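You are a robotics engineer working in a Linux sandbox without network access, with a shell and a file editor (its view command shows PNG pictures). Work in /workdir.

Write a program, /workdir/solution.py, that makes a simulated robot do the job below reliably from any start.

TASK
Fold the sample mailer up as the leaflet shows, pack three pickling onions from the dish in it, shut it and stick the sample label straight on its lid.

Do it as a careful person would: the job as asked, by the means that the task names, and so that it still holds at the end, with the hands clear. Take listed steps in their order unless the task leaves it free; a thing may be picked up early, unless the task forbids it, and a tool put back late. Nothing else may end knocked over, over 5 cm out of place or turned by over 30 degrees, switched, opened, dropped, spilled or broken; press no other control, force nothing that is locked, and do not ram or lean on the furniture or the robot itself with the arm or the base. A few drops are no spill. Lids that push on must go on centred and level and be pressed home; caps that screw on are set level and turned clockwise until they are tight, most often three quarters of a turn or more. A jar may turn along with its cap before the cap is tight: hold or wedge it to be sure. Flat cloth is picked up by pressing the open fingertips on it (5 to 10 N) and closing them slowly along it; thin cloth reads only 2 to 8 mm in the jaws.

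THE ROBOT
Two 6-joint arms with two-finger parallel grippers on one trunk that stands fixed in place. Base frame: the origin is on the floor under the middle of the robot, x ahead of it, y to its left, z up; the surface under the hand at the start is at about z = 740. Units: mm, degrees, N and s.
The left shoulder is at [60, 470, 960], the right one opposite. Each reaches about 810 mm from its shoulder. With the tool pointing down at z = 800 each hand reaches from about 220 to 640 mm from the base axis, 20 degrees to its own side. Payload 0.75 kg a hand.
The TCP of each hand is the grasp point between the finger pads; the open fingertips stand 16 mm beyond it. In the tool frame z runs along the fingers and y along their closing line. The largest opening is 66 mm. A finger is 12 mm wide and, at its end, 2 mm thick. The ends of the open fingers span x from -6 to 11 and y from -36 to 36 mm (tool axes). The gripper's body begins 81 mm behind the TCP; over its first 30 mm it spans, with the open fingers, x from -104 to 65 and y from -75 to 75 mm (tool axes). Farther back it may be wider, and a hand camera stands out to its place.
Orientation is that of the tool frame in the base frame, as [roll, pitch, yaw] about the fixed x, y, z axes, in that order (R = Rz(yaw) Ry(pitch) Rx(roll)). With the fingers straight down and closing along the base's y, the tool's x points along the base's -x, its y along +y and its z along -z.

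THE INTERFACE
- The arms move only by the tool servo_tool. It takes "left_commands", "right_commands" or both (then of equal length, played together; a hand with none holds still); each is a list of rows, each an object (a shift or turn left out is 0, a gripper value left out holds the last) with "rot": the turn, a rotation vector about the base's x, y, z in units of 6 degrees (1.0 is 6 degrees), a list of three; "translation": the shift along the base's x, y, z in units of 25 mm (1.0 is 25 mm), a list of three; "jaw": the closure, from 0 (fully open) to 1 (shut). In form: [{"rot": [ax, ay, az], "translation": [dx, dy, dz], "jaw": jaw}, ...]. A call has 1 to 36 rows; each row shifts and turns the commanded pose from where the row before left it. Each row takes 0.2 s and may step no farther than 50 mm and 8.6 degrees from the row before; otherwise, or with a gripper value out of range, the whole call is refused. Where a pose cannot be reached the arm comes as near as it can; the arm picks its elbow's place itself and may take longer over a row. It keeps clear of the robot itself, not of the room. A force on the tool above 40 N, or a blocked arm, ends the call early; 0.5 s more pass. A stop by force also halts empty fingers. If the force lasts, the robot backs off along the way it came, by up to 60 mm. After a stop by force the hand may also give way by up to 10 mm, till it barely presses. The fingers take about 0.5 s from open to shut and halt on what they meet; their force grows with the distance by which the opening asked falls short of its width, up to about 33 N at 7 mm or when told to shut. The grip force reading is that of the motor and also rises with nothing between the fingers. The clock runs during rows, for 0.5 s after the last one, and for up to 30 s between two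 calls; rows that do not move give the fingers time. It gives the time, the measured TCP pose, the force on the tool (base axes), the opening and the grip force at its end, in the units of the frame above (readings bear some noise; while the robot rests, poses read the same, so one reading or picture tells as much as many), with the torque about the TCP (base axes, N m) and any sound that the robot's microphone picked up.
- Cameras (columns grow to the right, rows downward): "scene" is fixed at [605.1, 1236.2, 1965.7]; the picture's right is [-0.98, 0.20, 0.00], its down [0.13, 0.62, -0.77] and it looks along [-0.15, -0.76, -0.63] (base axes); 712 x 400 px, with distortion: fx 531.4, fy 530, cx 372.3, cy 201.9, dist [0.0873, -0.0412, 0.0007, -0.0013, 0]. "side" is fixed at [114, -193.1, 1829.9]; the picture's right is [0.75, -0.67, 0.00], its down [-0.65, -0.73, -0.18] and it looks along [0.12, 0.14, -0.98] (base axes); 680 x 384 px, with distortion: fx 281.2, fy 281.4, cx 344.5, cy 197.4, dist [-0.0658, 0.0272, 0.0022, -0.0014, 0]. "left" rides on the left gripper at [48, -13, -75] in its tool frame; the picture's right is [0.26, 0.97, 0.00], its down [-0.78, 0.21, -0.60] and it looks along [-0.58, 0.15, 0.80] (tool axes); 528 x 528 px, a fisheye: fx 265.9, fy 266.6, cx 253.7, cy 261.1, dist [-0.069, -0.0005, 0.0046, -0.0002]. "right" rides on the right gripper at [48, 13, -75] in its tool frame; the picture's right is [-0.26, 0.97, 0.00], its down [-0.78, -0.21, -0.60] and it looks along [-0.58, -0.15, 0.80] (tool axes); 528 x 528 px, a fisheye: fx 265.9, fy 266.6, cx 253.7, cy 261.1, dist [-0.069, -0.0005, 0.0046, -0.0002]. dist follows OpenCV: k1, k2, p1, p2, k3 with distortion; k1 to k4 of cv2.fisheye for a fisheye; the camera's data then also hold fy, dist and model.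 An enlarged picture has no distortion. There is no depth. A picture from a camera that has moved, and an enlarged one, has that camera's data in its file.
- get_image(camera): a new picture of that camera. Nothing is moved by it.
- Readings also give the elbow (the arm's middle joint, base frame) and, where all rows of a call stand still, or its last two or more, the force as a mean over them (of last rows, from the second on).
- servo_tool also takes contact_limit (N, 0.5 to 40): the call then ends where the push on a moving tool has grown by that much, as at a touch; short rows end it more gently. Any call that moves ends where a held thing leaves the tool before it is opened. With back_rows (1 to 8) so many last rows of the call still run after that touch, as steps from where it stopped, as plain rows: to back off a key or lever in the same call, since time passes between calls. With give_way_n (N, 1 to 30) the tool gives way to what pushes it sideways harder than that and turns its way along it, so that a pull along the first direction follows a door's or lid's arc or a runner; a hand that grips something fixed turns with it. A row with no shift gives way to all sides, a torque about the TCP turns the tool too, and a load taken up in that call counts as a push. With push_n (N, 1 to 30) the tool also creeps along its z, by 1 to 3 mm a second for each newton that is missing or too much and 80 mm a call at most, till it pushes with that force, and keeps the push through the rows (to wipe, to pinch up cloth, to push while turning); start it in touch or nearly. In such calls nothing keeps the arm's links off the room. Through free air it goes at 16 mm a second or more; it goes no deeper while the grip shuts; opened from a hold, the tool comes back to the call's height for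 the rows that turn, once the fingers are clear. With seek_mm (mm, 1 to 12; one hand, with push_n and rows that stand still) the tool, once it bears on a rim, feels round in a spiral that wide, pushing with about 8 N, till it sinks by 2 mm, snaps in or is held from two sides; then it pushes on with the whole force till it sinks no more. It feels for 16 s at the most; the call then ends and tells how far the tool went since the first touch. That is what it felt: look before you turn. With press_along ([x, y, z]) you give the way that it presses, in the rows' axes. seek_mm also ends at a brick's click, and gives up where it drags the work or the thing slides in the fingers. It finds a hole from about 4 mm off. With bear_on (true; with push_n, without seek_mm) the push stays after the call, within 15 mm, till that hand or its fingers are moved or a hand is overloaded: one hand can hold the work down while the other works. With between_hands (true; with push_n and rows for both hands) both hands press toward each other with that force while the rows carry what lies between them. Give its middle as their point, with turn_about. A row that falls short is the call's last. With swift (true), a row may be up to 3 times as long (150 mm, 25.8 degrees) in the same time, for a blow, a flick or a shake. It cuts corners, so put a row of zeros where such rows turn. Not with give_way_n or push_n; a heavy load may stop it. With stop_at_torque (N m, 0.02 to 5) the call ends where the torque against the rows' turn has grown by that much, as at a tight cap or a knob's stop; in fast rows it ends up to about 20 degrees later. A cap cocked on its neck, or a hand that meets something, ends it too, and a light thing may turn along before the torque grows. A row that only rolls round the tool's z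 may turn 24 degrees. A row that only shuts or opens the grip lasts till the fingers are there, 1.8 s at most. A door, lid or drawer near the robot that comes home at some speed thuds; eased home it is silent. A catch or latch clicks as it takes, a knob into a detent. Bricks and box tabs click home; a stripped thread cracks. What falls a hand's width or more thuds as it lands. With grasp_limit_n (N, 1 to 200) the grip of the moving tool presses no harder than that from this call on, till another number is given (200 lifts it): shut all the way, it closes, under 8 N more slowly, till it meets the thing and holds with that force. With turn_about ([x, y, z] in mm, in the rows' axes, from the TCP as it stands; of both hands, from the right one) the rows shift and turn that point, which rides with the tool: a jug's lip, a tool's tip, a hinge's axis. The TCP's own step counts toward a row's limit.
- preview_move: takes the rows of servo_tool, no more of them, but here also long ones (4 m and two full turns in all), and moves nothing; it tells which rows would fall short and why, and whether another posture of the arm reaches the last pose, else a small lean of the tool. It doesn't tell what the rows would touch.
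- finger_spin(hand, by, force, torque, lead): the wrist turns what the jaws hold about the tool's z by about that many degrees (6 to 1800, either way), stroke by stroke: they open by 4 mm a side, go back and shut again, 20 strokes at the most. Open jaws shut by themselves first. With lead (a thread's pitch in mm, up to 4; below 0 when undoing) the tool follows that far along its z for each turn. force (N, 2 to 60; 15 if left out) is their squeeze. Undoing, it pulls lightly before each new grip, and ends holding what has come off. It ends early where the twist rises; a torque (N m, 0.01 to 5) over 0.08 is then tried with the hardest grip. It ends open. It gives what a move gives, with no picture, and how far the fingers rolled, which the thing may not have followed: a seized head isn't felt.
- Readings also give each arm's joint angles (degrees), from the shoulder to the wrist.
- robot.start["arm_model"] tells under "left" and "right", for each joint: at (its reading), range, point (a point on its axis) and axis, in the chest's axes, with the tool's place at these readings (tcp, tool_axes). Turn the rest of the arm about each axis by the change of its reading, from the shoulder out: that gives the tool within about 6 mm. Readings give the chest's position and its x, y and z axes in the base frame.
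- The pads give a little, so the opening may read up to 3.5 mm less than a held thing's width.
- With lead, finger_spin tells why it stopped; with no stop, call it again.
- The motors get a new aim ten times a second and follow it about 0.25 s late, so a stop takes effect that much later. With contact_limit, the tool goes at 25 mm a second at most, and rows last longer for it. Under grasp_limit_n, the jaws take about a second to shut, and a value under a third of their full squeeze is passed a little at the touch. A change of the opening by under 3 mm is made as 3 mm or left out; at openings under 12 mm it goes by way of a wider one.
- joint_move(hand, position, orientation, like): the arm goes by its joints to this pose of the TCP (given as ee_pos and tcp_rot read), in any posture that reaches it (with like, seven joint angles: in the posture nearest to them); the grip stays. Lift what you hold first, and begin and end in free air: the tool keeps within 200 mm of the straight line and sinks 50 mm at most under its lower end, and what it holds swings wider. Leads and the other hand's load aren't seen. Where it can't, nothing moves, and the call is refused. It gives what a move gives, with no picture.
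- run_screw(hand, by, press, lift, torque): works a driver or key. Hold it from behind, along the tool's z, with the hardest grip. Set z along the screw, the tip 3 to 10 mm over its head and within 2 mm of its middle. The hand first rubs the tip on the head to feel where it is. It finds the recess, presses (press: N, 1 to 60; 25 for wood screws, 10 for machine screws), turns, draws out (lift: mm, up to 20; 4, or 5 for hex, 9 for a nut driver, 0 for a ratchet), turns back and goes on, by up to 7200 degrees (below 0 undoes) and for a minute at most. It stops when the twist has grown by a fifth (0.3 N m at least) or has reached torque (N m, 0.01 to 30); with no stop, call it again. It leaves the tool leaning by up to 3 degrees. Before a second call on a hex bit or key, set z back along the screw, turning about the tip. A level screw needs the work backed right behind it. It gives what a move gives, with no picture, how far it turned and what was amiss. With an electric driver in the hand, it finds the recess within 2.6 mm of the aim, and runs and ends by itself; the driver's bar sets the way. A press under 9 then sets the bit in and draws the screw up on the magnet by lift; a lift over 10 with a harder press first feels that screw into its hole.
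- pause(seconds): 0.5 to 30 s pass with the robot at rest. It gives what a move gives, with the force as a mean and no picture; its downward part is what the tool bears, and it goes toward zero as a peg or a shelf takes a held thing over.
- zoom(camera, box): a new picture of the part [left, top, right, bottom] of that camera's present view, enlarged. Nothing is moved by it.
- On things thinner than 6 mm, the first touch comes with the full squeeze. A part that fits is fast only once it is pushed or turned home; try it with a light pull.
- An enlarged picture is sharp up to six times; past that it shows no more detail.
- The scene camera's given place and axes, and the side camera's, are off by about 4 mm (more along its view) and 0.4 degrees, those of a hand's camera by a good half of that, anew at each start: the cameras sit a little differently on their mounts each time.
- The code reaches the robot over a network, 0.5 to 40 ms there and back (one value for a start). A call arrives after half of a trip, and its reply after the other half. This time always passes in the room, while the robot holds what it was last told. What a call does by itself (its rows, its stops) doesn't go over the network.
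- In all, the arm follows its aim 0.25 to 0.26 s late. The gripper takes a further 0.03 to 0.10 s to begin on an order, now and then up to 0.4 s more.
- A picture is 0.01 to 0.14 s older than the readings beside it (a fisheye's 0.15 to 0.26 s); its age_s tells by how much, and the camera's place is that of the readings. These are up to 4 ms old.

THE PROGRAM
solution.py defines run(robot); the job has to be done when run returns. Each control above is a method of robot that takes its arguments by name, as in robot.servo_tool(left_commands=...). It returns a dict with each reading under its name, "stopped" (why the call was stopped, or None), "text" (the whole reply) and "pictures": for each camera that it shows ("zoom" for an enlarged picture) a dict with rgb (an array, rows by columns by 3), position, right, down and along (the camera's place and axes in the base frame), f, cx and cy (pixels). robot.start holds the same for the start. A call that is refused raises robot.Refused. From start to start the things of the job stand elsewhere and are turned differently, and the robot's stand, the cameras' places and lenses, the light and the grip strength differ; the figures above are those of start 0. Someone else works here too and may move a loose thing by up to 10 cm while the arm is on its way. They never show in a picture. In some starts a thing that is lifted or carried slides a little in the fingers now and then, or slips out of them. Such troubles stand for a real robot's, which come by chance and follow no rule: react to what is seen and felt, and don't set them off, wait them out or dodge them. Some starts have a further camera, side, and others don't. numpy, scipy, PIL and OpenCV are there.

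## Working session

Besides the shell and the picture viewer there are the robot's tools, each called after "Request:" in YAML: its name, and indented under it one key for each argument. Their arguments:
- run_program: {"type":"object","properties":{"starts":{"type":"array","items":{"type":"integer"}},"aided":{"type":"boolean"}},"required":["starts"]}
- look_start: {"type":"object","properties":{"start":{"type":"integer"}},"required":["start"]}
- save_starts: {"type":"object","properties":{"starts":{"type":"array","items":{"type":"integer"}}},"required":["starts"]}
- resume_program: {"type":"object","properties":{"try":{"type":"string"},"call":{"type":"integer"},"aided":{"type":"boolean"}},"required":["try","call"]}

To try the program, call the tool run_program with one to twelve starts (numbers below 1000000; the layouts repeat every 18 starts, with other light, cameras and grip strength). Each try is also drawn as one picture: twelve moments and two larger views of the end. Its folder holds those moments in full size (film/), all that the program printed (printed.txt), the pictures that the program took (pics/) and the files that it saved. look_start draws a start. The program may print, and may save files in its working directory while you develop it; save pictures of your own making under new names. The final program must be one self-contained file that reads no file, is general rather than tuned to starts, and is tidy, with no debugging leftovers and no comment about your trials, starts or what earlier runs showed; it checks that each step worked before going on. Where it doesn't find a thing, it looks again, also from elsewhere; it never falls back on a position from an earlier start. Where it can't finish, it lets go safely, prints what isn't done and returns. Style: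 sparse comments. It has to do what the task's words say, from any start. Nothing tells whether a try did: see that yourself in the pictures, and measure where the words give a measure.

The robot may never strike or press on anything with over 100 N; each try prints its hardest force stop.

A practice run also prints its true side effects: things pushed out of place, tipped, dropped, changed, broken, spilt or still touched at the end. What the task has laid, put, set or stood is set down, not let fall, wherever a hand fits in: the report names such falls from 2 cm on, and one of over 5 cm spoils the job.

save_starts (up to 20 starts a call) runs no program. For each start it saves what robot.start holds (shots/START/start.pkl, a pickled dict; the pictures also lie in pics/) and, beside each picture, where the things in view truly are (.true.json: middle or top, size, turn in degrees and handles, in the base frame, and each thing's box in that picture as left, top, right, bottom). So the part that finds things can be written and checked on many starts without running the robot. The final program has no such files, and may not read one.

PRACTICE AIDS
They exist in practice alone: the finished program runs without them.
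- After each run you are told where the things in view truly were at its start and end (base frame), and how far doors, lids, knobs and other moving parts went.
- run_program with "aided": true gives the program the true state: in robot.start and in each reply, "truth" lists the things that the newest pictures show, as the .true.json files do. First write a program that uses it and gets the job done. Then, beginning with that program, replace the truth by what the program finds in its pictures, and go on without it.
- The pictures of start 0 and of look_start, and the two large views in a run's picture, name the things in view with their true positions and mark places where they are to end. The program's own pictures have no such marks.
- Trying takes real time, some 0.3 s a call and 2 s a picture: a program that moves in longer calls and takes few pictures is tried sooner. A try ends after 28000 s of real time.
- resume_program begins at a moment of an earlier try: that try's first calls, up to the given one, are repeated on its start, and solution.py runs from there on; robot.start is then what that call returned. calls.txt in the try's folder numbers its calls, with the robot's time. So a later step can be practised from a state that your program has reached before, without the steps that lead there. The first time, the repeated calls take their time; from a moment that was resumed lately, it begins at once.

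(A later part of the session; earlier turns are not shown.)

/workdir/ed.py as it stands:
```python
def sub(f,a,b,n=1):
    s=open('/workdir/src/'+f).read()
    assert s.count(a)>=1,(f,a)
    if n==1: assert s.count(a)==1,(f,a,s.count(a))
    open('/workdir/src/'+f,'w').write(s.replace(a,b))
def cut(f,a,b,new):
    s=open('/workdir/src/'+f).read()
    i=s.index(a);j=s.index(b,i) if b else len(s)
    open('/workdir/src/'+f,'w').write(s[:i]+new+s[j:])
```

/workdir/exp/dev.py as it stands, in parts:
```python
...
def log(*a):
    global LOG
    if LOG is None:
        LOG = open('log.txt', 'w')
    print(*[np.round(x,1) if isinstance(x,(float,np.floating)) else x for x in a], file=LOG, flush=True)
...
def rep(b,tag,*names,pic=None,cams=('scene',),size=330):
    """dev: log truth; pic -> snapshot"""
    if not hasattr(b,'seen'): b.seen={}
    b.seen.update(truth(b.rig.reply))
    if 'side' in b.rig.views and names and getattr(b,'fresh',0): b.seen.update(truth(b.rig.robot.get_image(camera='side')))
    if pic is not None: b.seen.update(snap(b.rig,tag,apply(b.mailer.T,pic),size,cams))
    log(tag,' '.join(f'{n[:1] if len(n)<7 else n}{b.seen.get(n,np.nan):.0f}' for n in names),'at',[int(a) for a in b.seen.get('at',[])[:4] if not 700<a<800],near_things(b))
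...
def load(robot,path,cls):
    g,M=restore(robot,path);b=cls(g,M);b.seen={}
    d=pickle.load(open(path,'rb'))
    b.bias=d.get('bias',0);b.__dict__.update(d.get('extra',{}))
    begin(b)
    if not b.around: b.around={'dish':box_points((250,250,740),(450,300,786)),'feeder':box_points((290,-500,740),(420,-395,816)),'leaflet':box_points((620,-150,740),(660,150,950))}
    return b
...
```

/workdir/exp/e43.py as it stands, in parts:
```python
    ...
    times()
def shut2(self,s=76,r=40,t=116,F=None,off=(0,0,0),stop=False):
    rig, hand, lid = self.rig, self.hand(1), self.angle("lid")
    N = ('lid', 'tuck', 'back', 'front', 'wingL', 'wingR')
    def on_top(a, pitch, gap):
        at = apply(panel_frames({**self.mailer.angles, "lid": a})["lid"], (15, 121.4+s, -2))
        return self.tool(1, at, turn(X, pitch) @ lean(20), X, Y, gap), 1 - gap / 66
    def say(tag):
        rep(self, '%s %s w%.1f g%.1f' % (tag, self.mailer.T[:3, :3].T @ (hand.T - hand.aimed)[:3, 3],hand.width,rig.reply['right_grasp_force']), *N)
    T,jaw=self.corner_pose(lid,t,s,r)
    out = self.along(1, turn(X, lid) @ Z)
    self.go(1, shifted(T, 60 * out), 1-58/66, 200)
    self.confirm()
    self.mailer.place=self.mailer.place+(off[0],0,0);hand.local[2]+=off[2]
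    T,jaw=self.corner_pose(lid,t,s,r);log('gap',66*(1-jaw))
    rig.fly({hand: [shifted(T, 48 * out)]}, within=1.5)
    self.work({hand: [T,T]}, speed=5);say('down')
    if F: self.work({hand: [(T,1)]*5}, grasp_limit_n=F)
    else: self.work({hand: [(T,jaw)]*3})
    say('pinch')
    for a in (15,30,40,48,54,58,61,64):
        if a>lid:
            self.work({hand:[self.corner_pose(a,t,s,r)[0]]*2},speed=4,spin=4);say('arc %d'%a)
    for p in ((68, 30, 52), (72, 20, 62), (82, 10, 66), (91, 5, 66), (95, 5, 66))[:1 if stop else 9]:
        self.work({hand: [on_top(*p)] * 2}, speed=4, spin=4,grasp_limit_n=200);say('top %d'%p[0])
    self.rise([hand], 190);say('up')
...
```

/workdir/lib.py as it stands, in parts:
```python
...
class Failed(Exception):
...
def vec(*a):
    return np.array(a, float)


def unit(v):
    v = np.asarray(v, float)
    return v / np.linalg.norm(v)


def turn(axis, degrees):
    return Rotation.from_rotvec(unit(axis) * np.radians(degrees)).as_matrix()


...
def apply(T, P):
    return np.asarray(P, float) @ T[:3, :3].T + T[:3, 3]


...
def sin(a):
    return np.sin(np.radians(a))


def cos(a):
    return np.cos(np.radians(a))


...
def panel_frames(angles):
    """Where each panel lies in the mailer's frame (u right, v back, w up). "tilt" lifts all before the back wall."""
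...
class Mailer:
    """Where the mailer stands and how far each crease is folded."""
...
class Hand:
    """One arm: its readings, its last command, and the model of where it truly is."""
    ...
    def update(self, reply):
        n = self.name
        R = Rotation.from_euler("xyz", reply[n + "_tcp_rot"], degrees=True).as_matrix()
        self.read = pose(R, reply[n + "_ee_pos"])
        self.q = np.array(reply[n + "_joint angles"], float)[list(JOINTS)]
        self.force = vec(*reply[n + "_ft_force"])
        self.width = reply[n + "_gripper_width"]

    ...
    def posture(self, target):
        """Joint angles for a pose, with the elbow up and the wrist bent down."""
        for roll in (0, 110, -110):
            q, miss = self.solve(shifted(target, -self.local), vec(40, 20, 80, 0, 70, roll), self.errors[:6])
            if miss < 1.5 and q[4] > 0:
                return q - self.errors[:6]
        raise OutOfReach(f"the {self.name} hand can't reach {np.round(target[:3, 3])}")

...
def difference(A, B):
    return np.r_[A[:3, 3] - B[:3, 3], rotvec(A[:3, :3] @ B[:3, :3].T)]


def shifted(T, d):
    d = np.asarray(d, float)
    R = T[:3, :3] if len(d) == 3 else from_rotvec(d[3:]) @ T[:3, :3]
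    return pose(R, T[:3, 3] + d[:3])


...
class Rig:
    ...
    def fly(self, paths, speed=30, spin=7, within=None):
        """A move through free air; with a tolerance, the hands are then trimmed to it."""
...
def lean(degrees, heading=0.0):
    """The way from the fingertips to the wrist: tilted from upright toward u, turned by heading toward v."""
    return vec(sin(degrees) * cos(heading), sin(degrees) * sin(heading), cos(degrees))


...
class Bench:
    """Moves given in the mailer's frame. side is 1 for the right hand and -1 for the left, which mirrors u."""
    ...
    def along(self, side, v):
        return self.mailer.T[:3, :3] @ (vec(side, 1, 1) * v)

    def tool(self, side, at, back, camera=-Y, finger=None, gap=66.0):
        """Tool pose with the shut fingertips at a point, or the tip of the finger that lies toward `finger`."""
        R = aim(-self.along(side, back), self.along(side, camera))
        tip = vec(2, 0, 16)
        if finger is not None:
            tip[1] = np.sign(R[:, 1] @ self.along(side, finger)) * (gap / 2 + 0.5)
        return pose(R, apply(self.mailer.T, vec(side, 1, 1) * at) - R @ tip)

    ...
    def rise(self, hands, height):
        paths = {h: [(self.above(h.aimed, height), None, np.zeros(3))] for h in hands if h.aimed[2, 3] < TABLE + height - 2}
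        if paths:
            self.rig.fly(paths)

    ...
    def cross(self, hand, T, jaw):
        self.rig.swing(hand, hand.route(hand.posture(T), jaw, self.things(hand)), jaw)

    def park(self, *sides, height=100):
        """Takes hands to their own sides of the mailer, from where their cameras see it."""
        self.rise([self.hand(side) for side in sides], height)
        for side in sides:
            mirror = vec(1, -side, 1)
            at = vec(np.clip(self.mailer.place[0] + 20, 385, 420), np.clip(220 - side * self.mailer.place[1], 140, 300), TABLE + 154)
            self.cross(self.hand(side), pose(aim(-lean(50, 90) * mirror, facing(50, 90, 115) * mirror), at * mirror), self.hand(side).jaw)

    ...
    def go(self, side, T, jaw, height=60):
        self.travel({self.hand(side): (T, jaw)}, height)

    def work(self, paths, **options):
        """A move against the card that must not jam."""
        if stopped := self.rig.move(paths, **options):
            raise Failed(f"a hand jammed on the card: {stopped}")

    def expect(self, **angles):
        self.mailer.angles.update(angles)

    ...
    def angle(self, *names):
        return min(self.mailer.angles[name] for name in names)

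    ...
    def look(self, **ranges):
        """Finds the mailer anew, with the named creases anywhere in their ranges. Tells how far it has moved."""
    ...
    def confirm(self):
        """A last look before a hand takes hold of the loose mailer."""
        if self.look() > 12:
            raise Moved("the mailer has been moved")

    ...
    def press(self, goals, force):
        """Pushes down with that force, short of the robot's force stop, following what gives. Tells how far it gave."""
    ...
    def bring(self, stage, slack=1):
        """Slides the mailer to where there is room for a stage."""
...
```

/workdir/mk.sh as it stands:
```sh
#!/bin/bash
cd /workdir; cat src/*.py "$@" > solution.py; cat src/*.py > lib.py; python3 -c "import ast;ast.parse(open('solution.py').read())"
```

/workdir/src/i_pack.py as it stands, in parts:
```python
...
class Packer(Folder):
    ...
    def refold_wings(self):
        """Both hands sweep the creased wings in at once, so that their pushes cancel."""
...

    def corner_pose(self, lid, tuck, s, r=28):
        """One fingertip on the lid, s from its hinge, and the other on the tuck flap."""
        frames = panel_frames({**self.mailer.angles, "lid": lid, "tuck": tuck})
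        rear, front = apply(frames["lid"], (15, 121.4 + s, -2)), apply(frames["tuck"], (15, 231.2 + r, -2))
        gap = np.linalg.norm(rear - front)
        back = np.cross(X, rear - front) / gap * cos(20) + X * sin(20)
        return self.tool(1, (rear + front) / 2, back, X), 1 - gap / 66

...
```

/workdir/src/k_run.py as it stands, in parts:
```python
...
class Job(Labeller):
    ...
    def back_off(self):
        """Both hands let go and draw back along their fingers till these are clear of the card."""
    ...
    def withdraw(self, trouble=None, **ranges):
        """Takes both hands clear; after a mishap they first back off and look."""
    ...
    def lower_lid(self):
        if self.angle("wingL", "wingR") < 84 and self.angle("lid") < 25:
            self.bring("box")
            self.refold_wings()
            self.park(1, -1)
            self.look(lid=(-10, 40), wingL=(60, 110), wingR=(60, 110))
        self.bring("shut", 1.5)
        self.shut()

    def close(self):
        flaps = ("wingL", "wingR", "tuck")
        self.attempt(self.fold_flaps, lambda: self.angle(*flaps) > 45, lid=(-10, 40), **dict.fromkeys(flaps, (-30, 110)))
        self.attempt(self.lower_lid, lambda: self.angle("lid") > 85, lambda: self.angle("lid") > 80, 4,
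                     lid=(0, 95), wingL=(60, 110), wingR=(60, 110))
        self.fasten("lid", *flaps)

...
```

```bash
cd /workdir; cat runs/139_*/log.txt | cut -c1-150
```

```text
/workdir/runs/137_start142/s13.pkl
KEYS {"right joints allow a turn about the tool's z of": '[130.0, -210.0]'}
look1 confirm [396 -35 -89] err [ 4.4 -1.9  0.7] sup 482 wingR=98/104
gap 42.8
down [ 1.8  6.8 32.4] w56.6 g0.1 l-5 t75 b90 fnan w103 w104 at [392, -33, -90] 
pinch [ 0.8  2.6 22.4] w0.0 g11.6 l8 t75 b91 fnan w103 w103 at [391, -33, -90] 
arc 15 [ 1.5  5.3 24.4] w0.0 g11.0 l17 t75 b91 fnan w103 w103 at [391, -33, -90] 
arc 30 [-2.5 -1.1  7.4] w0.0 g11.3 l45 t75 b91 f90 w103 w103 at [410, -28, -87] 
arc 40 [-1.7 -0.7  6.2] w0.0 g11.8 l53 t75 b91 f90 w103 w103 at [410, -28, -87] 
arc 48 [-1.7 -0.4  5.5] w0.0 g11.6 l59 t75 b91 f90 w103 w103 at [411, -28, -87] 
arc 54 [-1.8 -0.3  6.1] w0.0 g11.6 l64 t75 b91 f90 w103 w103 at [411, -28, -87] 
arc 58 [-1.9 -1.7  2.1] w0.0 g11.7 l68 t75 b91 f90 w103 w103 at [411, -28, -87] 
arc 61 [-1.8 -1.7  1.5] w0.0 g11.3 l71 t75 b91 f90 w103 w103 at [411, -27, -87] 
arc 64 [-1.4 -1.5  2.7] w0.0 g11.3 l72 t75 b91 f90 w103 w103 at [411, -27, -87] 
top 68 [-1.3 -0.5  3.8] w52.1 g0.2 l62 t75 b91 f90 w103 w103 at [427, -26, -85] 
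up [0.5 1.  2.1] w52.1 g0.0 l40 t75 b91 f90 w102 w103 at [427, -26, -85] 
KEYS {"left joints allow a turn about the tool's z of": '[210.0, -130.0]'}
look2 experiment [431 -28 -84] err [ 3.6 -2.2  0.7] sup 591 lid=42/nan~0 tuck=73/nan~1
look3 confirm [431 -28 -84] err [ 3.6 -2.1  0.7] sup 457
gap 42.8
down [-2.5 -1.8  0.8] w58.2 g1.0 l43 t91 b91 f90 w102 w103 at [437, -23, -83] 
pinch [-3.   1.   1.9] w17.1 g2.6 l53 t98 b91 f90 w102 w103 at [445, -22, -83] 
KEYS {'stopped in row 4 (right hand)': 'the held thing left the tool; the commanded pose is now the measured one'}
STOP stopped in row 4 (right hand): the held thing left the tool; the comma
arc 48 [-1.2 -1.  -1.6] w0.0 g6.3 l64 t76 b91 f90 w102 w103 at [453, -21, -81] 
arc 54 [-1.   0.4  1.1] w0.0 g6.1 l64 t76 b91 f90 w102 w103 at [455, -21, -81] 
arc 58 [-1.   0.3  2.2] w0.0 g5.9 l65 t76 b91 f90 w102 w103 at [455, -21, -81] 
arc 61 [-1.6 -0.2  0.4] w0.0 g6.2 l67 t76 b91 f90 w102 w103 at [456, -21, -81] 
arc 64 [-1.9 -0.3 -0.9] w0.0 g6.4 l70 t76 b91 f90 w102 w103 at [457, -20, -81] 
top 68 [-1.2 -0.7 -2.8] w52.1 g0.2 l62 t77 b91 f90 w102 w103 at [471, -17, -79] 
top 72 [-1.   0.3 -1.6] w62.2 g0.0 l60 t79 b91 f90 w102 w103 at [475, -16, -79] 
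top 82 [-0.6 -0.6 -1.3] w66.1 g0.0 l60 t82 b91 f90 w102 w103 at [476, -16, -78] 
top 91 [-0.7 -1.4 -1.1] w65.8 g0.1 l56 t88 b91 f90 w102 w103 at [477, -16, -78] r:cam-lid 10
top 95 [-0.9  0.1 -0.2] w65.8 g0.0 l57 t91 b91 f90 w102 w103 at [477, -16, -78] r:cam-lid 7
up [0.6 1.2 0.8] w66.1 g0.0 l40 t75 b91 f90 w102 w103 at [477, -16, -78] 
TIMES 97 cpu 5 {'servo_tool': (37, 85), 'zoom': (6, 3), 'get_image': (6, 5)}
```

```bash
cd /workdir && python3 - <<'E'
from ed import *
cut('i_pack.py','    def corner_pose(self',None,'''    def corner_pose(self, lid, tuck, wider=0):
        """One fingertip on the lid and the other on the tuck flap."""
        frames = panel_frames({**self.mailer.angles, "lid": lid, "tuck": tuck})
        rear, front = apply(frames["lid"], (15, 197, -2)), apply(frames["tuck"], (15, 271, -2))
        gap = np.linalg.norm(rear - front)
        back = np.cross(X, rear - front) / gap * cos(20) + X * sin(20)
        return self.tool(1, (rear + front) / 2, back, X), max(0, 1 - (gap + wider) / 66)

    def shut(self):
        """Pinches the tuck flap in toward the lid, swings both down till the flap is behind the front wall, and presses the lid home."""
        rig, hand, lid = self.rig, self.hand(1), min(self.angle("lid"), 84)
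        N = ('lid', 'tuck', 'back', 'front', 'wingL', 'wingR')

        def on_top(a, pitch, gap):
            at = apply(panel_frames({**self.mailer.angles, "lid": a})["lid"], (15, 197, -2))
            return self.tool(1, at, turn(X, pitch) @ lean(20), X, Y, gap), 1 - gap / 66

        steps = [(p[0], on_top(*p)) for p in ((68, 30, 52), (72, 20, 62), (82, 10, 66), (91, 5, 66), (95, 5, 66)) if p[0] >= min(lid, 82)]
        T, jaw = steps[0][1]
        if lid < 58:
            tuck, pinched = np.interp(lid, (5, 35), (116, 80)), min(lid + 14, 55)
            arc = [*np.linspace((lid, tuck), (pinched, 118), 4), *np.linspace((pinched, 118), (65, 118), 6)[1:]]
            steps, (T, jaw) = [(a, self.corner_pose(a, t)) for a, t in arc] + steps, self.corner_pose(lid, tuck, 17)
        out = unit(unit(self.along(1, vec(0, 1, 1) * (self.mailer.T[:3, :3].T @ -T[:3, 2]))) + Z)
        self.go(1, shifted(T, 62 * out), jaw, 200)
        self.confirm()
        rig.fly({hand: [shifted(T, 48 * out)]}, within=1.5)
        for a, step in [(lid, (T, jaw))] + steps:
            self.work({hand: [step] * 2}, speed=4, spin=4)
            rep(self, 'arc %d %s w%.0f g%.1f' % (a, self.mailer.T[:3, :3].T @ (hand.T - hand.aimed)[:3, 3], hand.width, rig.reply['right_grasp_force']), *N)
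            if np.linalg.norm(difference(hand.T, hand.aimed)[:3]) > 20:
                raise Failed("the lid is blocked")
            self.expect(lid=min(a, 90))
        self.rise([hand], 190)
        self.expect(tuck=90)
''')
s=open('exp/e43.py').read()
s=s[:s.index('def shut2')]+'''
def biased(job,off):
    job.mailer.place=job.mailer.place+(off[0],off[1],0);job.rig.right.local[2]+=off[2]
    job.confirm=lambda:None
    try: job.shut()
    finally: del job.confirm;job.rig.right.local[2]-=off[2]
def experiment(job):
    biased(job,(-6,0,-6))
'''
open('exp/e43.py','w').write(s)
E
./mk.sh exp/dev.py exp/e43.py
```

```text
(no output)
```

Request:
resume_program:
  try: "137_start142"
  call: 801
  aided: true

```text
start 142: the program ran to its end; ended at 1052 s after 2 calls; force stops 0; side effects: none; picture: runs/140_start142/film.png
truly, at the start (base frame, mm): sample mailer middle [251.0, -28.0, 741.0], turned -77.0 degrees; pickling onion middle [300.0, 266.0, 763.0], turned 99.0 degrees; sample mailer inside top [255.0, -27.0, 743.0], turned -77.0 degrees; pickling onion middle [374.0, 282.0, 765.0], turned 99.0 degrees; pickling onion middle [450.0, 288.0, 764.0], turned 99.0 degrees; sample label middle [319.0, -439.0, 815.0], turned -66.0 degrees; sample mailer right back ear middle [364.0, -124.0, 741.0], turned to 0.0 degrees (shut 90.0, open 0.0); sample mailer back wall middle [338.0, -7.0, 741.0], turned to -0.0 degrees (shut 90.0, open 0.0); dish middle [375.0, 277.0, 749.0], turned 99.0 degrees; sample mailer right outer wall middle [281.0, -155.0, 741.0], turned to -0.0 degrees (shut 90.0, open 0.0); sample mailer right lid wing middle [448.0, -95.0, 741.0], turned to 0.0 degrees (shut 90.0, open 0.0); sample mailer lid middle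 [422.0, 13.0, 741.0], turned to -0.0 degrees (shut 90.0, open 0.0); sample mailer right wall top middle [290.0, -190.0, 741.0], turned to 0.0 degrees (shut 90.0, open 0.0); sample mailer left lid wing middle [397.0, 121.0, 741.0], turned to 0.0 degrees (shut 90.0, open 0.0); sample mailer right inner wall middle [298.0, -225.0, 741.0], turned to 0.0 degrees (shut 90.0, open 0.0); sample mailer right front ear middle [194.0, -165.0, 741.0], turned to -0.0 degrees (shut 90.0, open 0.0)
truly, at the end (base frame, mm): sample mailer middle [392.0, -33.0, 741.0], turned -90.0 degrees; pickling onion middle [417.0, 13.0, 762.0], turned 2.0 degrees; sample mailer inside top [396.0, -33.0, 743.0], turned -90.0 degrees; pickling onion middle [415.0, -83.0, 764.0], turned 0.0 degrees; pickling onion middle [382.0, -35.0, 763.0], turned 3.0 degrees; sample label middle [319.0, -439.0, 815.0], turned -66.0 degrees; sample mailer left lid wing middle [426.0, 49.0, 862.0], turned to 102.9 degrees (shut 90.0, open 0.0); sample mailer left wall top middle [391.0, 62.0, 806.0], turned to 90.7 degrees (shut 90.0, open 0.0); sample mailer right lid wing middle [427.0, -114.0, 862.0], turned to 103.6 degrees (shut 90.0, open 0.0); sample mailer left outer wall middle [391.0, 65.0, 774.0], turned to 89.6 degrees (shut 90.0, open 0.0); sample mailer left inner wall middle [391.0, 58.0, 774.0], turned to 88.7 degrees (shut 90.0, open 0.0); dish middle [375.0, 277.0, 749.0], turned 99.0 degrees; sample mailer left front ear middle [360.0, 62.0, 773.0], turned to 89.5 degrees (shut 90.0, open 0.0); sample mailer right wall top middle [393.0, -129.0, 806.0], turned to 94.1 degrees (shut 90.0, open 0.0); sample mailer right outer wall middle [393.0, -132.0, 774.0], turned to 89.6 degrees (shut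 90.0, open 0.0); sample mailer right inner wall middle [393.0, -125.0, 774.0], turned to 85.2 degrees (shut 90.0, open 0.0)
truly, parts that move: sample mailer right back ear turns from 90 (shut) to 0 (open) degrees: 0 at the start, 0 to 0 on the way, 0 at the end; sample mailer back wall turns from 90 (shut) to 0 (open) degrees: -0 at the start, -0 to -0 on the way, -0 at the end; sample mailer right outer wall turns from 90 (shut) to 0 (open) degrees: -0 at the start, -0 to 89.6 on the way, 89.6 at the end; sample mailer right lid wing turns from 90 (shut) to 0 (open) degrees: 0 at the start, 0 to 103.6 on the way, 103.6 at the end; sample mailer lid turns from 90 (shut) to 0 (open) degrees: -0 at the start, -0 to -0 on the way, -0 at the end; sample mailer right wall top turns from 90 (shut) to 0 (open) degrees: 0 at the start, 0 to 94.1 on the way, 94.1 at the end; sample mailer left lid wing turns from 90 (shut) to 0 (open) degrees: 0 at the start, 0 to 102.9 on the way, 102.9 at the end; sample mailer right inner wall turns from 90 (shut) to 0 (open) degrees: 0 at the start, 0 to 85.2 on the way, 85.2 at the end
```

```bash
cd /workdir && cat runs/140_*/log.txt | cut -c1-150; sed -i 's/biased(job,(-6,0,-6))/biased(job,(7,0,-5))/' exp/e43.py; ./mk.sh exp/dev.py exp/e43.py
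```

```text
/workdir/runs/137_start142/s13.pkl
KEYS {"right joints allow a turn about the tool's z of": '[130.0, -210.0]'}
GAVE UP the right hand can't reach [450. -53. 966.] experiment>biased>shut>go>travel>cross>posture
TIMES 1 cpu 1 {'servo_tool': (1, 1)}
```

Request:
resume_program:
  try: "137_start142"
  call: 801
  aided: true

```text
start 142: the program ran to its end; ended at 1052 s after 2 calls; force stops 0; side effects: none; picture: runs/141_start142/film.png
truly, at the start (base frame, mm): sample mailer middle [251.0, -28.0, 741.0], turned -77.0 degrees; pickling onion middle [300.0, 266.0, 763.0], turned 99.0 degrees; sample mailer inside top [255.0, -27.0, 743.0], turned -77.0 degrees; pickling onion middle [374.0, 282.0, 765.0], turned 99.0 degrees; pickling onion middle [450.0, 288.0, 764.0], turned 99.0 degrees; sample label middle [319.0, -439.0, 815.0], turned -66.0 degrees; sample mailer right back ear middle [364.0, -124.0, 741.0], turned to 0.0 degrees (shut 90.0, open 0.0); sample mailer back wall middle [338.0, -7.0, 741.0], turned to -0.0 degrees (shut 90.0, open 0.0); dish middle [375.0, 277.0, 749.0], turned 99.0 degrees; sample mailer right outer wall middle [281.0, -155.0, 741.0], turned to -0.0 degrees (shut 90.0, open 0.0); sample mailer right lid wing middle [448.0, -95.0, 741.0], turned to 0.0 degrees (shut 90.0, open 0.0); sample mailer lid middle [422.0, 13.0, 741.0], turned to -0.0 degrees (shut 90.0, open 0.0); sample mailer right wall top middle [290.0, -190.0, 741.0], turned to 0.0 degrees (shut 90.0, open 0.0); sample mailer left lid wing middle [397.0, 121.0, 741.0], turned to 0.0 degrees (shut 90.0, open 0.0); sample mailer right inner wall middle [298.0, -225.0, 741.0], turned to 0.0 degrees (shut 90.0, open 0.0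); sample mailer right front ear middle [194.0, -165.0, 741.0], turned to -0.0 degrees (shut 90.0, open 0.0)
truly, at the end (base frame, mm): sample mailer middle [392.0, -33.0, 741.0], turned -90.0 degrees; pickling onion middle [417.0, 13.0, 762.0], turned 2.0 degrees; sample mailer inside top [396.0, -33.0, 743.0], turned -90.0 degrees; pickling onion middle [415.0, -83.0, 764.0], turned 0.0 degrees; pickling onion middle [382.0, -35.0, 763.0], turned 3.0 degrees; sample label middle [319.0, -439.0, 815.0], turned -66.0 degrees; sample mailer left lid wing middle [426.0, 49.0, 862.0], turned to 102.9 degrees (shut 90.0, open 0.0); sample mailer left wall top middle [391.0, 62.0, 806.0], turned to 90.7 degrees (shut 90.0, open 0.0); sample mailer right lid wing middle [427.0, -114.0, 862.0], turned to 103.6 degrees (shut 90.0, open 0.0); sample mailer left outer wall middle [391.0, 65.0, 774.0], turned to 89.6 degrees (shut 90.0, open 0.0); sample mailer left inner wall middle [391.0, 58.0, 774.0], turned to 88.7 degrees (shut 90.0, open 0.0); dish middle [375.0, 277.0, 749.0], turned 99.0 degrees; sample mailer left front ear middle [360.0, 62.0, 773.0], turned to 89.5 degrees (shut 90.0, open 0.0); sample mailer right wall top middle [393.0, -129.0, 806.0], turned to 94.1 degrees (shut 90.0, open 0.0); sample mailer right outer wall middle [393.0, -132.0, 774.0], turned to 89.6 degrees (shut 90.0, open 0.0); sample mailer right inner wall middle [393.0, -125.0, 774.0], turned to 85.2 degrees (shut 90.0, open 0.0)
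truly, parts that move: sample mailer right back ear turns from 90 (shut) to 0 (open) degrees: 0 at the start, 0 to 0 on the way, 0 at the end; sample mailer back wall turns from 90 (shut) to 0 (open) degrees: -0 at the start, -0 to -0 on the way, -0 at the end; sample mailer right outer wall turns from 90 (shut) to 0 (open) degrees: -0 at the start, -0 to 89.6 on the way, 89.6 at the end; sample mailer right lid wing turns from 90 (shut) to 0 (open) degrees: 0 at the start, 0 to 103.6 on the way, 103.6 at the end; sample mailer lid turns from 90 (shut) to 0 (open) degrees: -0 at the start, -0 to -0 on the way, -0 at the end; sample mailer right wall top turns from 90 (shut) to 0 (open) degrees: 0 at the start, 0 to 94.1 on the way, 94.1 at the end; sample mailer left lid wing turns from 90 (shut) to 0 (open) degrees: 0 at the start, 0 to 102.9 on the way, 102.9 at the end; sample mailer right inner wall turns from 90 (shut) to 0 (open) degrees: 0 at the start, 0 to 85.2 on the way, 85.2 at the end
```

```bash
cd /workdir && cat runs/141_*/log.txt | cut -c1-150
```

```text
/workdir/runs/137_start142/s13.pkl
KEYS {"right joints allow a turn about the tool's z of": '[130.0, -210.0]'}
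GAVE UP the right hand can't reach [463. -53. 966.] experiment>biased>shut>go>travel>cross>posture
TIMES 1 cpu 1 {'servo_tool': (1, 1)}
```

```bash
cd /workdir && cat > reach2.py <<'E'
from lib import *
import pickle
d=pickle.load(open('runs/137_start142/s13.pkl','rb'))
h=Hand.__new__(Hand);h.__dict__.update(d['src']['right']);h.local=np.zeros(6);h.errors=np.zeros(12)
class R: right=h;left=h
def cp(b,lid,tuck,s,r,u,L):
    f=panel_frames({**b.mailer.angles,'lid':lid,'tuck':tuck})
    rear,front=apply(f['lid'],(u,121.4+s,-2)),apply(f['tuck'],(u,231.2+r,-2))
    gap=np.linalg.norm(rear-front);back=np.cross(X,rear-front)/gap*cos(L)+X*sin(L)
    return b.tool(1,(rear+front)/2,back,X),np.degrees(np.arctan2(-back[1],back[2])),gap
for s,r,u,L,H,k in ((76,40,15,20,62,1),(76,40,15,20,62,0),(76,40,15,20,50,1),(76,40,15,30,62,1),(76,40,15,30,50,1),(76,40,15,38,55,1),(82,40,15,20,55,1),(82,40,15,30,55,1),(80,42,15,30,55,1),(80,42,30,30,55,1)):
    for x in range(460,340,-4):
        b=Bench(R,Mailer(x,-34,-90,d['M']['angles']))
        T,tilt,gap=cp(b,0,116,s,r,u,L)
        out=unit(k*unit(vec(1,0,1)*-T[:3,2])+Z)
        try: h.posture(shifted(T,H*out));break
        except OutOfReach: pass
    print(s,r,u,L,H,k,'tilt %.0f gap %.0f'%(tilt,gap),'max x',x)
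E
python3 reach2.py
```

```text
76 40 15 20 62 1 tilt -25 gap 43 max x 384
76 40 15 20 62 0 tilt -25 gap 43 max x 396
76 40 15 20 50 1 tilt -25 gap 43 max x 388
76 40 15 30 62 1 tilt -25 gap 43 max x 416
76 40 15 30 50 1 tilt -25 gap 43 max x 424
76 40 15 38 55 1 tilt -25 gap 43 max x 448
82 40 15 20 55 1 tilt -18 gap 41 max x 412
82 40 15 30 55 1 tilt -18 gap 41 max x 444
80 42 15 30 55 1 tilt -18 gap 43 max x 444
80 42 30 30 55 1 tilt -18 gap 43 max x 452
```

```bash
cd /workdir && python3 - <<'E'
from ed import *
sub('i_pack.py','(15, 197, -2)','(15, 199, -2)',2)
sub('i_pack.py','back = np.cross(X, rear - front) / gap * cos(20) + X * sin(20)','back = np.cross(X, rear - front) / gap * cos(28) + X * sin(28)')
sub('i_pack.py','''out = unit(unit(self.along(1, vec(0, 1, 1) * (self.mailer.T[:3, :3].T @ -T[:3, 2]))) + Z)''','''out = unit(Z + unit(np.cross(self.along(1, X), np.cross(self.along(1, X), T[:3, 2]))))''')
sub('i_pack.py','shifted(T, 62 * out)','shifted(T, 58 * out)')
E
sed -i 's/biased(job,(7,0,-5))/biased(job,(-7,0,-5))/' exp/e43.py; ./mk.sh exp/dev.py exp/e43.py
```

```text
(no output)
```

Request:
resume_program:
  try: "137_start142"
  call: 801
  aided: true

```text
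start 142: the program ran to its end; ended at 1087 s after 25 calls; force stops 0; side effects: none; picture: runs/142_start142/film.png
truly, at the start (base frame, mm): sample mailer middle [251.0, -28.0, 741.0], turned -77.0 degrees; pickling onion middle [300.0, 266.0, 763.0], turned 99.0 degrees; sample mailer inside top [255.0, -27.0, 743.0], turned -77.0 degrees; pickling onion middle [374.0, 282.0, 765.0], turned 99.0 degrees; pickling onion middle [450.0, 288.0, 764.0], turned 99.0 degrees; sample label middle [319.0, -439.0, 815.0], turned -66.0 degrees; sample mailer right back ear middle [364.0, -124.0, 741.0], turned to 0.0 degrees (shut 90.0, open 0.0); sample mailer back wall middle [338.0, -7.0, 741.0], turned to -0.0 degrees (shut 90.0, open 0.0); dish middle [375.0, 277.0, 749.0], turned 99.0 degrees; sample mailer right outer wall middle [281.0, -155.0, 741.0], turned to -0.0 degrees (shut 90.0, open 0.0); sample mailer right lid wing middle [448.0, -95.0, 741.0], turned to 0.0 degrees (shut 90.0, open 0.0); sample mailer lid middle [422.0, 13.0, 741.0], turned to -0.0 degrees (shut 90.0, open 0.0); sample mailer right wall top middle [290.0, -190.0, 741.0], turned to 0.0 degrees (shut 90.0, open 0.0); sample mailer left lid wing middle [397.0, 121.0, 741.0], turned to 0.0 degrees (shut 90.0, open 0.0); sample mailer right inner wall middle [298.0, -225.0, 741.0], turned to 0.0 degrees (shut 90.0, open 0.0); sample mailer right front ear middle [194.0, -165.0, 741.0], turned to -0.0 degrees (shut 90.0, open 0.0)
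truly, at the end (base frame, mm): sample mailer middle [385.0, -35.0, 741.0], turned -90.0 degrees; pickling onion middle [411.0, 13.0, 762.0], turned 1.0 degrees; sample mailer inside top [389.0, -35.0, 743.0], turned -90.0 degrees; pickling onion middle [408.0, -87.0, 764.0], turned 0.0 degrees; pickling onion middle [376.0, -37.0, 763.0], turned 3.0 degrees; sample label middle [319.0, -439.0, 815.0], turned -66.0 degrees; sample mailer lid middle [385.0, -35.0, 809.0], turned to 86.1 degrees (shut 90.0, open 0.0); sample mailer tuck flap middle [331.0, -35.0, 783.0], turned to 93.3 degrees (shut 90.0, open 0.0); sample mailer left wall top middle [385.0, 60.0, 806.0], turned to 90.7 degrees (shut 90.0, open 0.0); sample mailer right wall top middle [385.0, -130.0, 806.0], turned to 94.1 degrees (shut 90.0, open 0.0); sample mailer front wall middle [328.0, -35.0, 774.0], turned to 89.2 degrees (shut 90.0, open 0.0); sample mailer right lid wing middle [384.0, -117.0, 786.0], turned to 103.1 degrees (shut 90.0, open 0.0); sample mailer left outer wall middle [385.0, 63.0, 774.0], turned to 89.6 degrees (shut 90.0, open 0.0); dish middle [375.0, 277.0, 749.0], turned 99.0 degrees; sample mailer left inner wall middle [385.0, 56.0, 774.0], turned to 88.7 degrees (shut 90.0, open 0.0); sample mailer left lid wing middle [384.0, 47.0, 786.0], turned to 102.5 degrees (shut 90.0, open 0.0)
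truly, parts that move: sample mailer right back ear turns from 90 (shut) to 0 (open) degrees: 0 at the start, 0 to 0 on the way, 0 at the end; sample mailer back wall turns from 90 (shut) to 0 (open) degrees: -0 at the start, -0 to 91.2 on the way, 91.1 at the end; sample mailer right outer wall turns from 90 (shut) to 0 (open) degrees: -0 at the start, -0 to 89.6 on the way, 89.6 at the end; sample mailer right lid wing turns from 90 (shut) to 0 (open) degrees: 0 at the start, 0 to 103.6 on the way, 103.1 at the end; sample mailer lid turns from 90 (shut) to 0 (open) degrees: -0 at the start, -1 to 88.6 on the way, 86.1 at the end; sample mailer right wall top turns from 90 (shut) to 0 (open) degrees: 0 at the start, 0 to 94.1 on the way, 94.1 at the end; sample mailer left lid wing turns from 90 (shut) to 0 (open) degrees: 0 at the start, 0 to 102.9 on the way, 102.5 at the end; sample mailer right inner wall turns from 90 (shut) to 0 (open) degrees: 0 at the start, 0 to 85.3 on the way, 85.3 at the end
```

```bash
cd /workdir && cat runs/142_*/log.txt | cut -c1-150
```

```text
/workdir/runs/137_start142/s13.pkl
KEYS {"right joints allow a turn about the tool's z of": '[130.0, -210.0]'}
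arc 0 [-0.3  0.1  3.9] w60 g0.7 l1 t98 b90 f90 w103 w104 at [392, -33, -90] 
arc 0 [-0.1 -0.3  2.7] w42 g1.0 l3 t107 b90 f90 w103 w103 at [387, -33, -90] 
arc 4 [0.2 1.3 4.6] w42 g0.5 l5 t106 b90 f90 w103 w103 at [387, -33, -90] 
arc 9 [0.2 1.7 5.9] w42 g0.2 l8 t106 b91 f90 w103 w103 at [387, -33, -90] 
arc 14 [0.6 3.6 6. ] w39 g0.5 l10 t111 b91 f90 w103 w103 at [387, -34, -90] 
arc 24 [0.8 4.4 7.2] w40 g1.7 l18 t113 b91 f90 w103 w103 at [386, -34, -90] 
arc 34 [0.7 4.4 8.5] w40 g1.1 l26 t115 b91 f90 w103 w103 at [386, -34, -90] 
arc 44 [-1.5  2.5  8.1] w40 g2.3 l37 t115 b91 f90 w103 w103 at [386, -32, -90] 
arc 54 [-4.  -1.   4.4] w40 g2.1 l50 t115 b91 f90 w103 w103 at [386, -32, -90] 
arc 65 [-4.3 -2.5  3.1] w40 g1.8 l60 t115 b91 f90 w103 w103 at [387, -32, -90] 
arc 68 [-2.4  2.7  5.6] w53 g1.1 l60 t105 b91 f89 w103 w103 at [388, -34, -90] 
arc 72 [-1.3  3.4  4.5] w62 g1.0 l64 t105 b91 f89 w103 w103 at [386, -34, -90] 
arc 82 [-1.4  3.4  4.1] w66 g0.1 l75 t101 b91 f89 w103 w103 at [386, -34, -90] 
arc 91 [-1.5  1.7  3.1] w66 g0.0 l85 t94 b91 f89 w102 w103 at [385, -35, -90] 
arc 95 [-2.3  1.8  3.7] w66 g0.0 l89 t91 b91 f89 w102 w103 at [386, -34, -90] 
TIMES 36 cpu 1 {'servo_tool': (24, 36)}
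```

```bash
cd /workdir && python3 - <<'E'
from ed import *
sub('i_pack.py','((68, 30, 52), (72, 20, 62), (82, 10, 66), (91, 5, 66), (95, 5, 66))','((71, 30, 54), (75, 20, 64), (83, 10, 66), (92, 5, 66))')
sub('i_pack.py','min(lid, 82)]','min(lid, 83)]')
sub('i_pack.py','(65, 118), 6)','(68, 118), 6)')
sub('i_pack.py','''        self.rise([hand], 190)
''','''        self.press({hand: hand.aimed}, 7)
        rep(self, 'home %s' % hand.force, *N)
        self.rise([hand], 190)
''')
sub('i_pack.py','min(self.angle("lid"), 84)','self.angle("lid")')
sub('k_run.py','''        if self.angle("wingL", "wingR") < 84 and self.angle("lid") < 25:
            self.bring("box")
            self.refold_wings()
            self.park(1, -1)
            self.look(lid=(-10, 40), wingL=(60, 110), wingR=(60, 110))
        self.bring("shut", 1.5)
        self.shut()
''','''        if self.angle("lid") < 25:
            self.bring("shut", 3)
            if self.angle("wingL", "wingR") < 84:
                self.refold_wings()
                self.park(1, -1)
                self.look(lid=(-10, 40), wingL=(60, 110), wingR=(60, 110))
        self.shut()
''')
s=open('exp/e43.py').read()
s=s[:s.index('def experiment')]+'''def experiment(job):
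    real=job.corner_pose
    job.corner_pose=lambda a,t,w=0: real(a,t if a<20 else 85,w)
    try: job.shut()
    except Failed as e: log('miss',e);job.back_off()
    del job.corner_pose
    job.withdraw();job.look(lid=(0,95));job.close()
'''
open('exp/e43.py','w').write(s)
E
./mk.sh exp/dev.py exp/e43.py
```

```text
(no output)
```

Request:
resume_program:
  try: "137_start142"
  call: 801
  aided: true

```text
start 142: the program ran to its end; ended at 1094 s after 33 calls; force stops 0; side effects: none; picture: runs/143_start142/film.png
truly, at the start (base frame, mm): sample mailer middle [251.0, -28.0, 741.0], turned -77.0 degrees; pickling onion middle [300.0, 266.0, 763.0], turned 99.0 degrees; sample mailer inside top [255.0, -27.0, 743.0], turned -77.0 degrees; pickling onion middle [374.0, 282.0, 765.0], turned 99.0 degrees; pickling onion middle [450.0, 288.0, 764.0], turned 99.0 degrees; sample label middle [319.0, -439.0, 815.0], turned -66.0 degrees; sample mailer right back ear middle [364.0, -124.0, 741.0], turned to 0.0 degrees (shut 90.0, open 0.0); sample mailer back wall middle [338.0, -7.0, 741.0], turned to -0.0 degrees (shut 90.0, open 0.0); dish middle [375.0, 277.0, 749.0], turned 99.0 degrees; sample mailer right outer wall middle [281.0, -155.0, 741.0], turned to -0.0 degrees (shut 90.0, open 0.0); sample mailer right lid wing middle [448.0, -95.0, 741.0], turned to 0.0 degrees (shut 90.0, open 0.0); sample mailer lid middle [422.0, 13.0, 741.0], turned to -0.0 degrees (shut 90.0, open 0.0); sample mailer right wall top middle [290.0, -190.0, 741.0], turned to 0.0 degrees (shut 90.0, open 0.0); sample mailer left lid wing middle [397.0, 121.0, 741.0], turned to 0.0 degrees (shut 90.0, open 0.0); sample mailer right inner wall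 middle [298.0, -225.0, 741.0], turned to 0.0 degrees (shut 90.0, open 0.0); sample mailer right front ear middle [194.0, -165.0, 741.0], turned to -0.0 degrees (shut 90.0, open 0.0)
truly, at the end (base frame, mm): sample mailer middle [374.0, -39.0, 741.0], turned -92.0 degrees; pickling onion middle [400.0, 8.0, 762.0], turned -1.0 degrees; sample mailer inside top [378.0, -39.0, 743.0], turned -92.0 degrees; pickling onion middle [393.0, -92.0, 764.0], turned -2.0 degrees; pickling onion middle [362.0, -41.0, 763.0], turned 0.0 degrees; sample label middle [319.0, -439.0, 815.0], turned -66.0 degrees; sample mailer right wall top middle [370.0, -134.0, 806.0], turned to 94.0 degrees (shut 90.0, open 0.0); sample mailer left wall top middle [377.0, 56.0, 806.0], turned to 90.6 degrees (shut 90.0, open 0.0); sample mailer right outer wall middle [370.0, -137.0, 774.0], turned to 89.6 degrees (shut 90.0, open 0.0); sample mailer left outer wall middle [377.0, 60.0, 774.0], turned to 89.6 degrees (shut 90.0, open 0.0); sample mailer right inner wall middle [370.0, -130.0, 774.0], turned to 85.4 degrees (shut 90.0, open 0.0); dish middle [375.0, 277.0, 749.0], turned 99.0 degrees; sample mailer right lid wing middle [372.0, -120.0, 781.0], turned to 103.1 degrees (shut 90.0, open 0.0); sample mailer left inner wall middle [377.0, 52.0, 774.0], turned to 88.8 degrees (shut 90.0, open 0.0); sample mailer left lid wing middle [378.0, 43.0, 781.0], turned to 102.5 degrees (shut 90.0, open 0.0); label feeder middle [354.0, -424.0, 777.0], turned -66.0 degrees
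truly, parts that move: sample mailer right back ear turns from 90 (shut) to 0 (open) degrees: 0 at the start, 0 to 89.5 on the way, 89.5 at the end; sample mailer back wall turns from 90 (shut) to 0 (open) degrees: -0 at the start, -0 to 91.2 on the way, 91.2 at the end; sample mailer right outer wall turns from 90 (shut) to 0 (open) degrees: -0 at the start, -0 to 89.6 on the way, 89.6 at the end; sample mailer right lid wing turns from 90 (shut) to 0 (open) degrees: 0 at the start, 0 to 103.6 on the way, 103.1 at the end; sample mailer lid turns from 90 (shut) to 0 (open) degrees: -0 at the start, -1 to 91.3 on the way, 91.2 at the end; sample mailer right wall top turns from 90 (shut) to 0 (open) degrees: 0 at the start, 0 to 94.1 on the way, 94 at the end; sample mailer left lid wing turns from 90 (shut) to 0 (open) degrees: 0 at the start, 0 to 102.9 on the way, 102.5 at the end; sample mailer right inner wall turns from 90 (shut) to 0 (open) degrees: 0 at the start, 0 to 85.4 on the way, 85.4 at the end
```

```bash
cd /workdir && cat runs/143_*/log.txt | cut -c1-150
```

```text
/workdir/runs/137_start142/s13.pkl
KEYS {"right joints allow a turn about the tool's z of": '[130.0, -210.0]'}
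look1 confirm [397 -35 -89] err [ 4.6 -1.8  0.7] sup 478 wingR=98/104
arc 0 [1.3 0.6 4.2] w60 g0.3 l2 t105 b90 fnan w103 w104 at [392, -33, -90] 
arc 0 [0.9 0.1 3.8] w42 g1.6 l2 t113 b90 fnan w103 w103 at [393, -33, -90] 
arc 4 [1.1 1.3 4.8] w42 g0.5 l5 t113 b90 fnan w103 w103 at [393, -33, -90] 
arc 9 [0.5 0.5 7.5] w42 g0.3 l8 t111 b91 fnan w103 w103 at [392, -33, -90] 
arc 14 [0.7 1.9 6.6] w41 g0.6 l11 t115 b91 fnan w103 w103 at [392, -33, -90] 
arc 25 [1.2 4.1 3.7] w56 g0.9 l12 t102 b91 f90 w103 w103 at [381, -33, -91] 
arc 35 [1.9 5.5 7.5] w56 g1.3 l17 t108 b91 f90 w103 w103 at [376, -33, -92] 
arc 46 [1.3 4.5 8. ] w56 g1.5 l28 t111 b91 f90 w103 w103 at [376, -33, -92] 
arc 57 [0.1 4.1 8. ] w56 g1.7 l41 t114 b91 f90 w103 w103 at [376, -33, -92] 
arc 68 [-1.9  0.4  4.1] w56 g2.2 l58 t112 b91 f90 w103 w103 at [376, -33, -92] 
arc 71 [-2.4 -1.2  2.2] w55 g0.4 l64 t109 b91 f90 w103 w103 at [378, -33, -92] 
arc 75 [-1.8  3.8  5.2] w64 g1.5 l65 t104 b91 f89 w102 w103 at [377, -34, -92] 
arc 83 [-1.9  3.1  4.4] w64 g1.0 l77 t100 b91 f89 w102 w103 at [377, -35, -92] 
arc 92 [-1.8  2.3  4.6] w64 g1.2 l88 t92 b91 f89 w102 w103 at [377, -35, -92] 
   touch press 7 [(array([ 0.4,  1.6, 12.3]), np.float64(-1.2))]
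home [ 0.4  1.6 12.3] l91 t88 b91 f89 w102 w103 at [376, -36, -92] 
KEYS {"left joints allow a turn about the tool's z of": '[210.0, -130.0]'}
look2 experiment [378 -41 -92] err [ 3.8 -2.   0.2] sup 510 lid=91/nan~1
TIMES 45 cpu 3 {'servo_tool': (24, 39), 'zoom': (4, 2), 'get_image': (4, 3)}
```

```bash
cd /workdir && python3 - <<'E'
s=open('exp/e43.py').read()
s=s[:s.index('def experiment')]+'''def experiment(job):
    real=job.corner_pose
    def fake(a,t,w=0):
        if a<40: return real(a,t,w)
        at = apply(panel_frames({**job.mailer.angles, "lid": a})["lid"], (15, 215, -2))
        return job.tool(1, at, turn(X, 35) @ lean(20), X, Y, 66), 0
    job.corner_pose=fake
    try: job.shut()
    except Failed as e: log('miss',e);job.back_off()
    del job.corner_pose
    job.withdraw();job.look(lid=(0,95));job.close()
'''
open('exp/e43.py','w').write(s)
E
./mk.sh exp/dev.py exp/e43.py
```

```text
(no output)
```

Request:
resume_program:
  try: "137_start142"
  call: 801
  aided: true

```text
start 142: the program ran to its end; ended at 1344 s after 226 calls; force stops 0; side effects: ship box lid is still touched; picture: runs/144_start142/film.png
truly, at the start (base frame, mm): sample mailer middle [251.0, -28.0, 741.0], turned -77.0 degrees; pickling onion middle [300.0, 266.0, 763.0], turned 99.0 degrees; sample mailer inside top [255.0, -27.0, 743.0], turned -77.0 degrees; pickling onion middle [374.0, 282.0, 765.0], turned 99.0 degrees; pickling onion middle [450.0, 288.0, 764.0], turned 99.0 degrees; sample label middle [319.0, -439.0, 815.0], turned -66.0 degrees; sample mailer right back ear middle [364.0, -124.0, 741.0], turned to 0.0 degrees (shut 90.0, open 0.0); sample mailer back wall middle [338.0, -7.0, 741.0], turned to -0.0 degrees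 (shut 90.0, open 0.0); dish middle [375.0, 277.0, 749.0], turned 99.0 degrees; sample mailer right outer wall middle [281.0, -155.0, 741.0], turned to -0.0 degrees (shut 90.0, open 0.0); sample mailer right lid wing middle [448.0, -95.0, 741.0], turned to 0.0 degrees (shut 90.0, open 0.0); sample mailer lid middle [422.0, 13.0, 741.0], turned to -0.0 degrees (shut 90.0, open 0.0); sample mailer right wall top middle [290.0, -190.0, 741.0], turned to 0.0 degrees (shut 90.0, open 0.0); sample mailer left lid wing middle [397.0, 121.0, 741.0], turned to 0.0 degrees (shut 90.0, open 0.0); sample mailer right inner wall middle [298.0, -225.0, 741.0], turned to 0.0 degrees (shut 90.0, open 0.0); sample mailer right front ear middle [194.0, -165.0, 741.0], turned to -0.0 degrees (shut 90.0, open 0.0)
truly, at the end (base frame, mm): sample mailer middle [350.0, -22.0, 793.0], turned 144.0 degrees; pickling onion middle [308.0, -35.0, 768.0], turned -88.0 degrees; sample mailer inside top [348.0, -24.0, 790.0], turned 144.0 degrees; pickling onion middle [277.0, -9.0, 766.0], turned -27.0 degrees; pickling onion middle [301.0, -14.0, 800.0], turned -135.0 degrees; sample label middle [319.0, -439.0, 815.0], turned -66.0 degrees; sample mailer left lid wing middle [345.0, -166.0, 813.0], turned to 102.0 degrees (shut 90.0, open 0.0); label feeder middle [354.0, -424.0, 777.0], turned -66.0 degrees; sample mailer front wall middle [345.0, -28.0, 858.0], turned to 89.8 degrees (shut 90.0, open 0.0); sample mailer right front ear middle [264.0, 21.0, 834.0], turned to 89.5 degrees (shut 90.0, open 0.0); sample mailer left wall top middle [391.0, -127.0, 818.0], turned to 89.9 degrees (shut 90.0, open 0.0); sample mailer tuck flap middle [248.0, -159.0, 847.0], turned to 74.3 degrees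 (shut 90.0, open 0.0); dish middle [375.0, 277.0, 749.0], turned 99.0 degrees; sample mailer right inner wall middle [258.0, 8.0, 806.0], turned to 86.9 degrees (shut 90.0, open 0.0); sample mailer right outer wall middle [253.0, 13.0, 806.0], turned to 89.6 degrees (shut 90.0, open 0.0); sample mailer left outer wall middle [411.0, -105.0, 806.0], turned to 89.6 degrees (shut 90.0, open 0.0)
truly, parts that move: sample mailer right back ear turns from 90 (shut) to 0 (open) degrees: 0 at the start, 0 to 89.5 on the way, 89.5 at the end; sample mailer back wall turns from 90 (shut) to 0 (open) degrees: -0 at the start, -0 to 91.2 on the way, 89.6 at the end; sample mailer right outer wall turns from 90 (shut) to 0 (open) degrees: -0 at the start, -0 to 89.6 on the way, 89.6 at the end; sample mailer right lid wing turns from 90 (shut) to 0 (open) degrees: 0 at the start, 0 to 103.6 on the way, 102.5 at the end; sample mailer lid turns from 90 (shut) to 0 (open) degrees: -0 at the start, -1 to 35.3 on the way, 6.5 at the end; sample mailer right wall top turns from 90 (shut) to 0 (open) degrees: 0 at the start, 0 to 94.1 on the way, 92.5 at the end; sample mailer left lid wing turns from 90 (shut) to 0 (open) degrees: 0 at the start, 0 to 102.9 on the way, 102 at the end; sample mailer right inner wall turns from 90 (shut) to 0 (open) degrees: 0 at the start, 0 to 86.9 on the way, 86.9 at the end
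```

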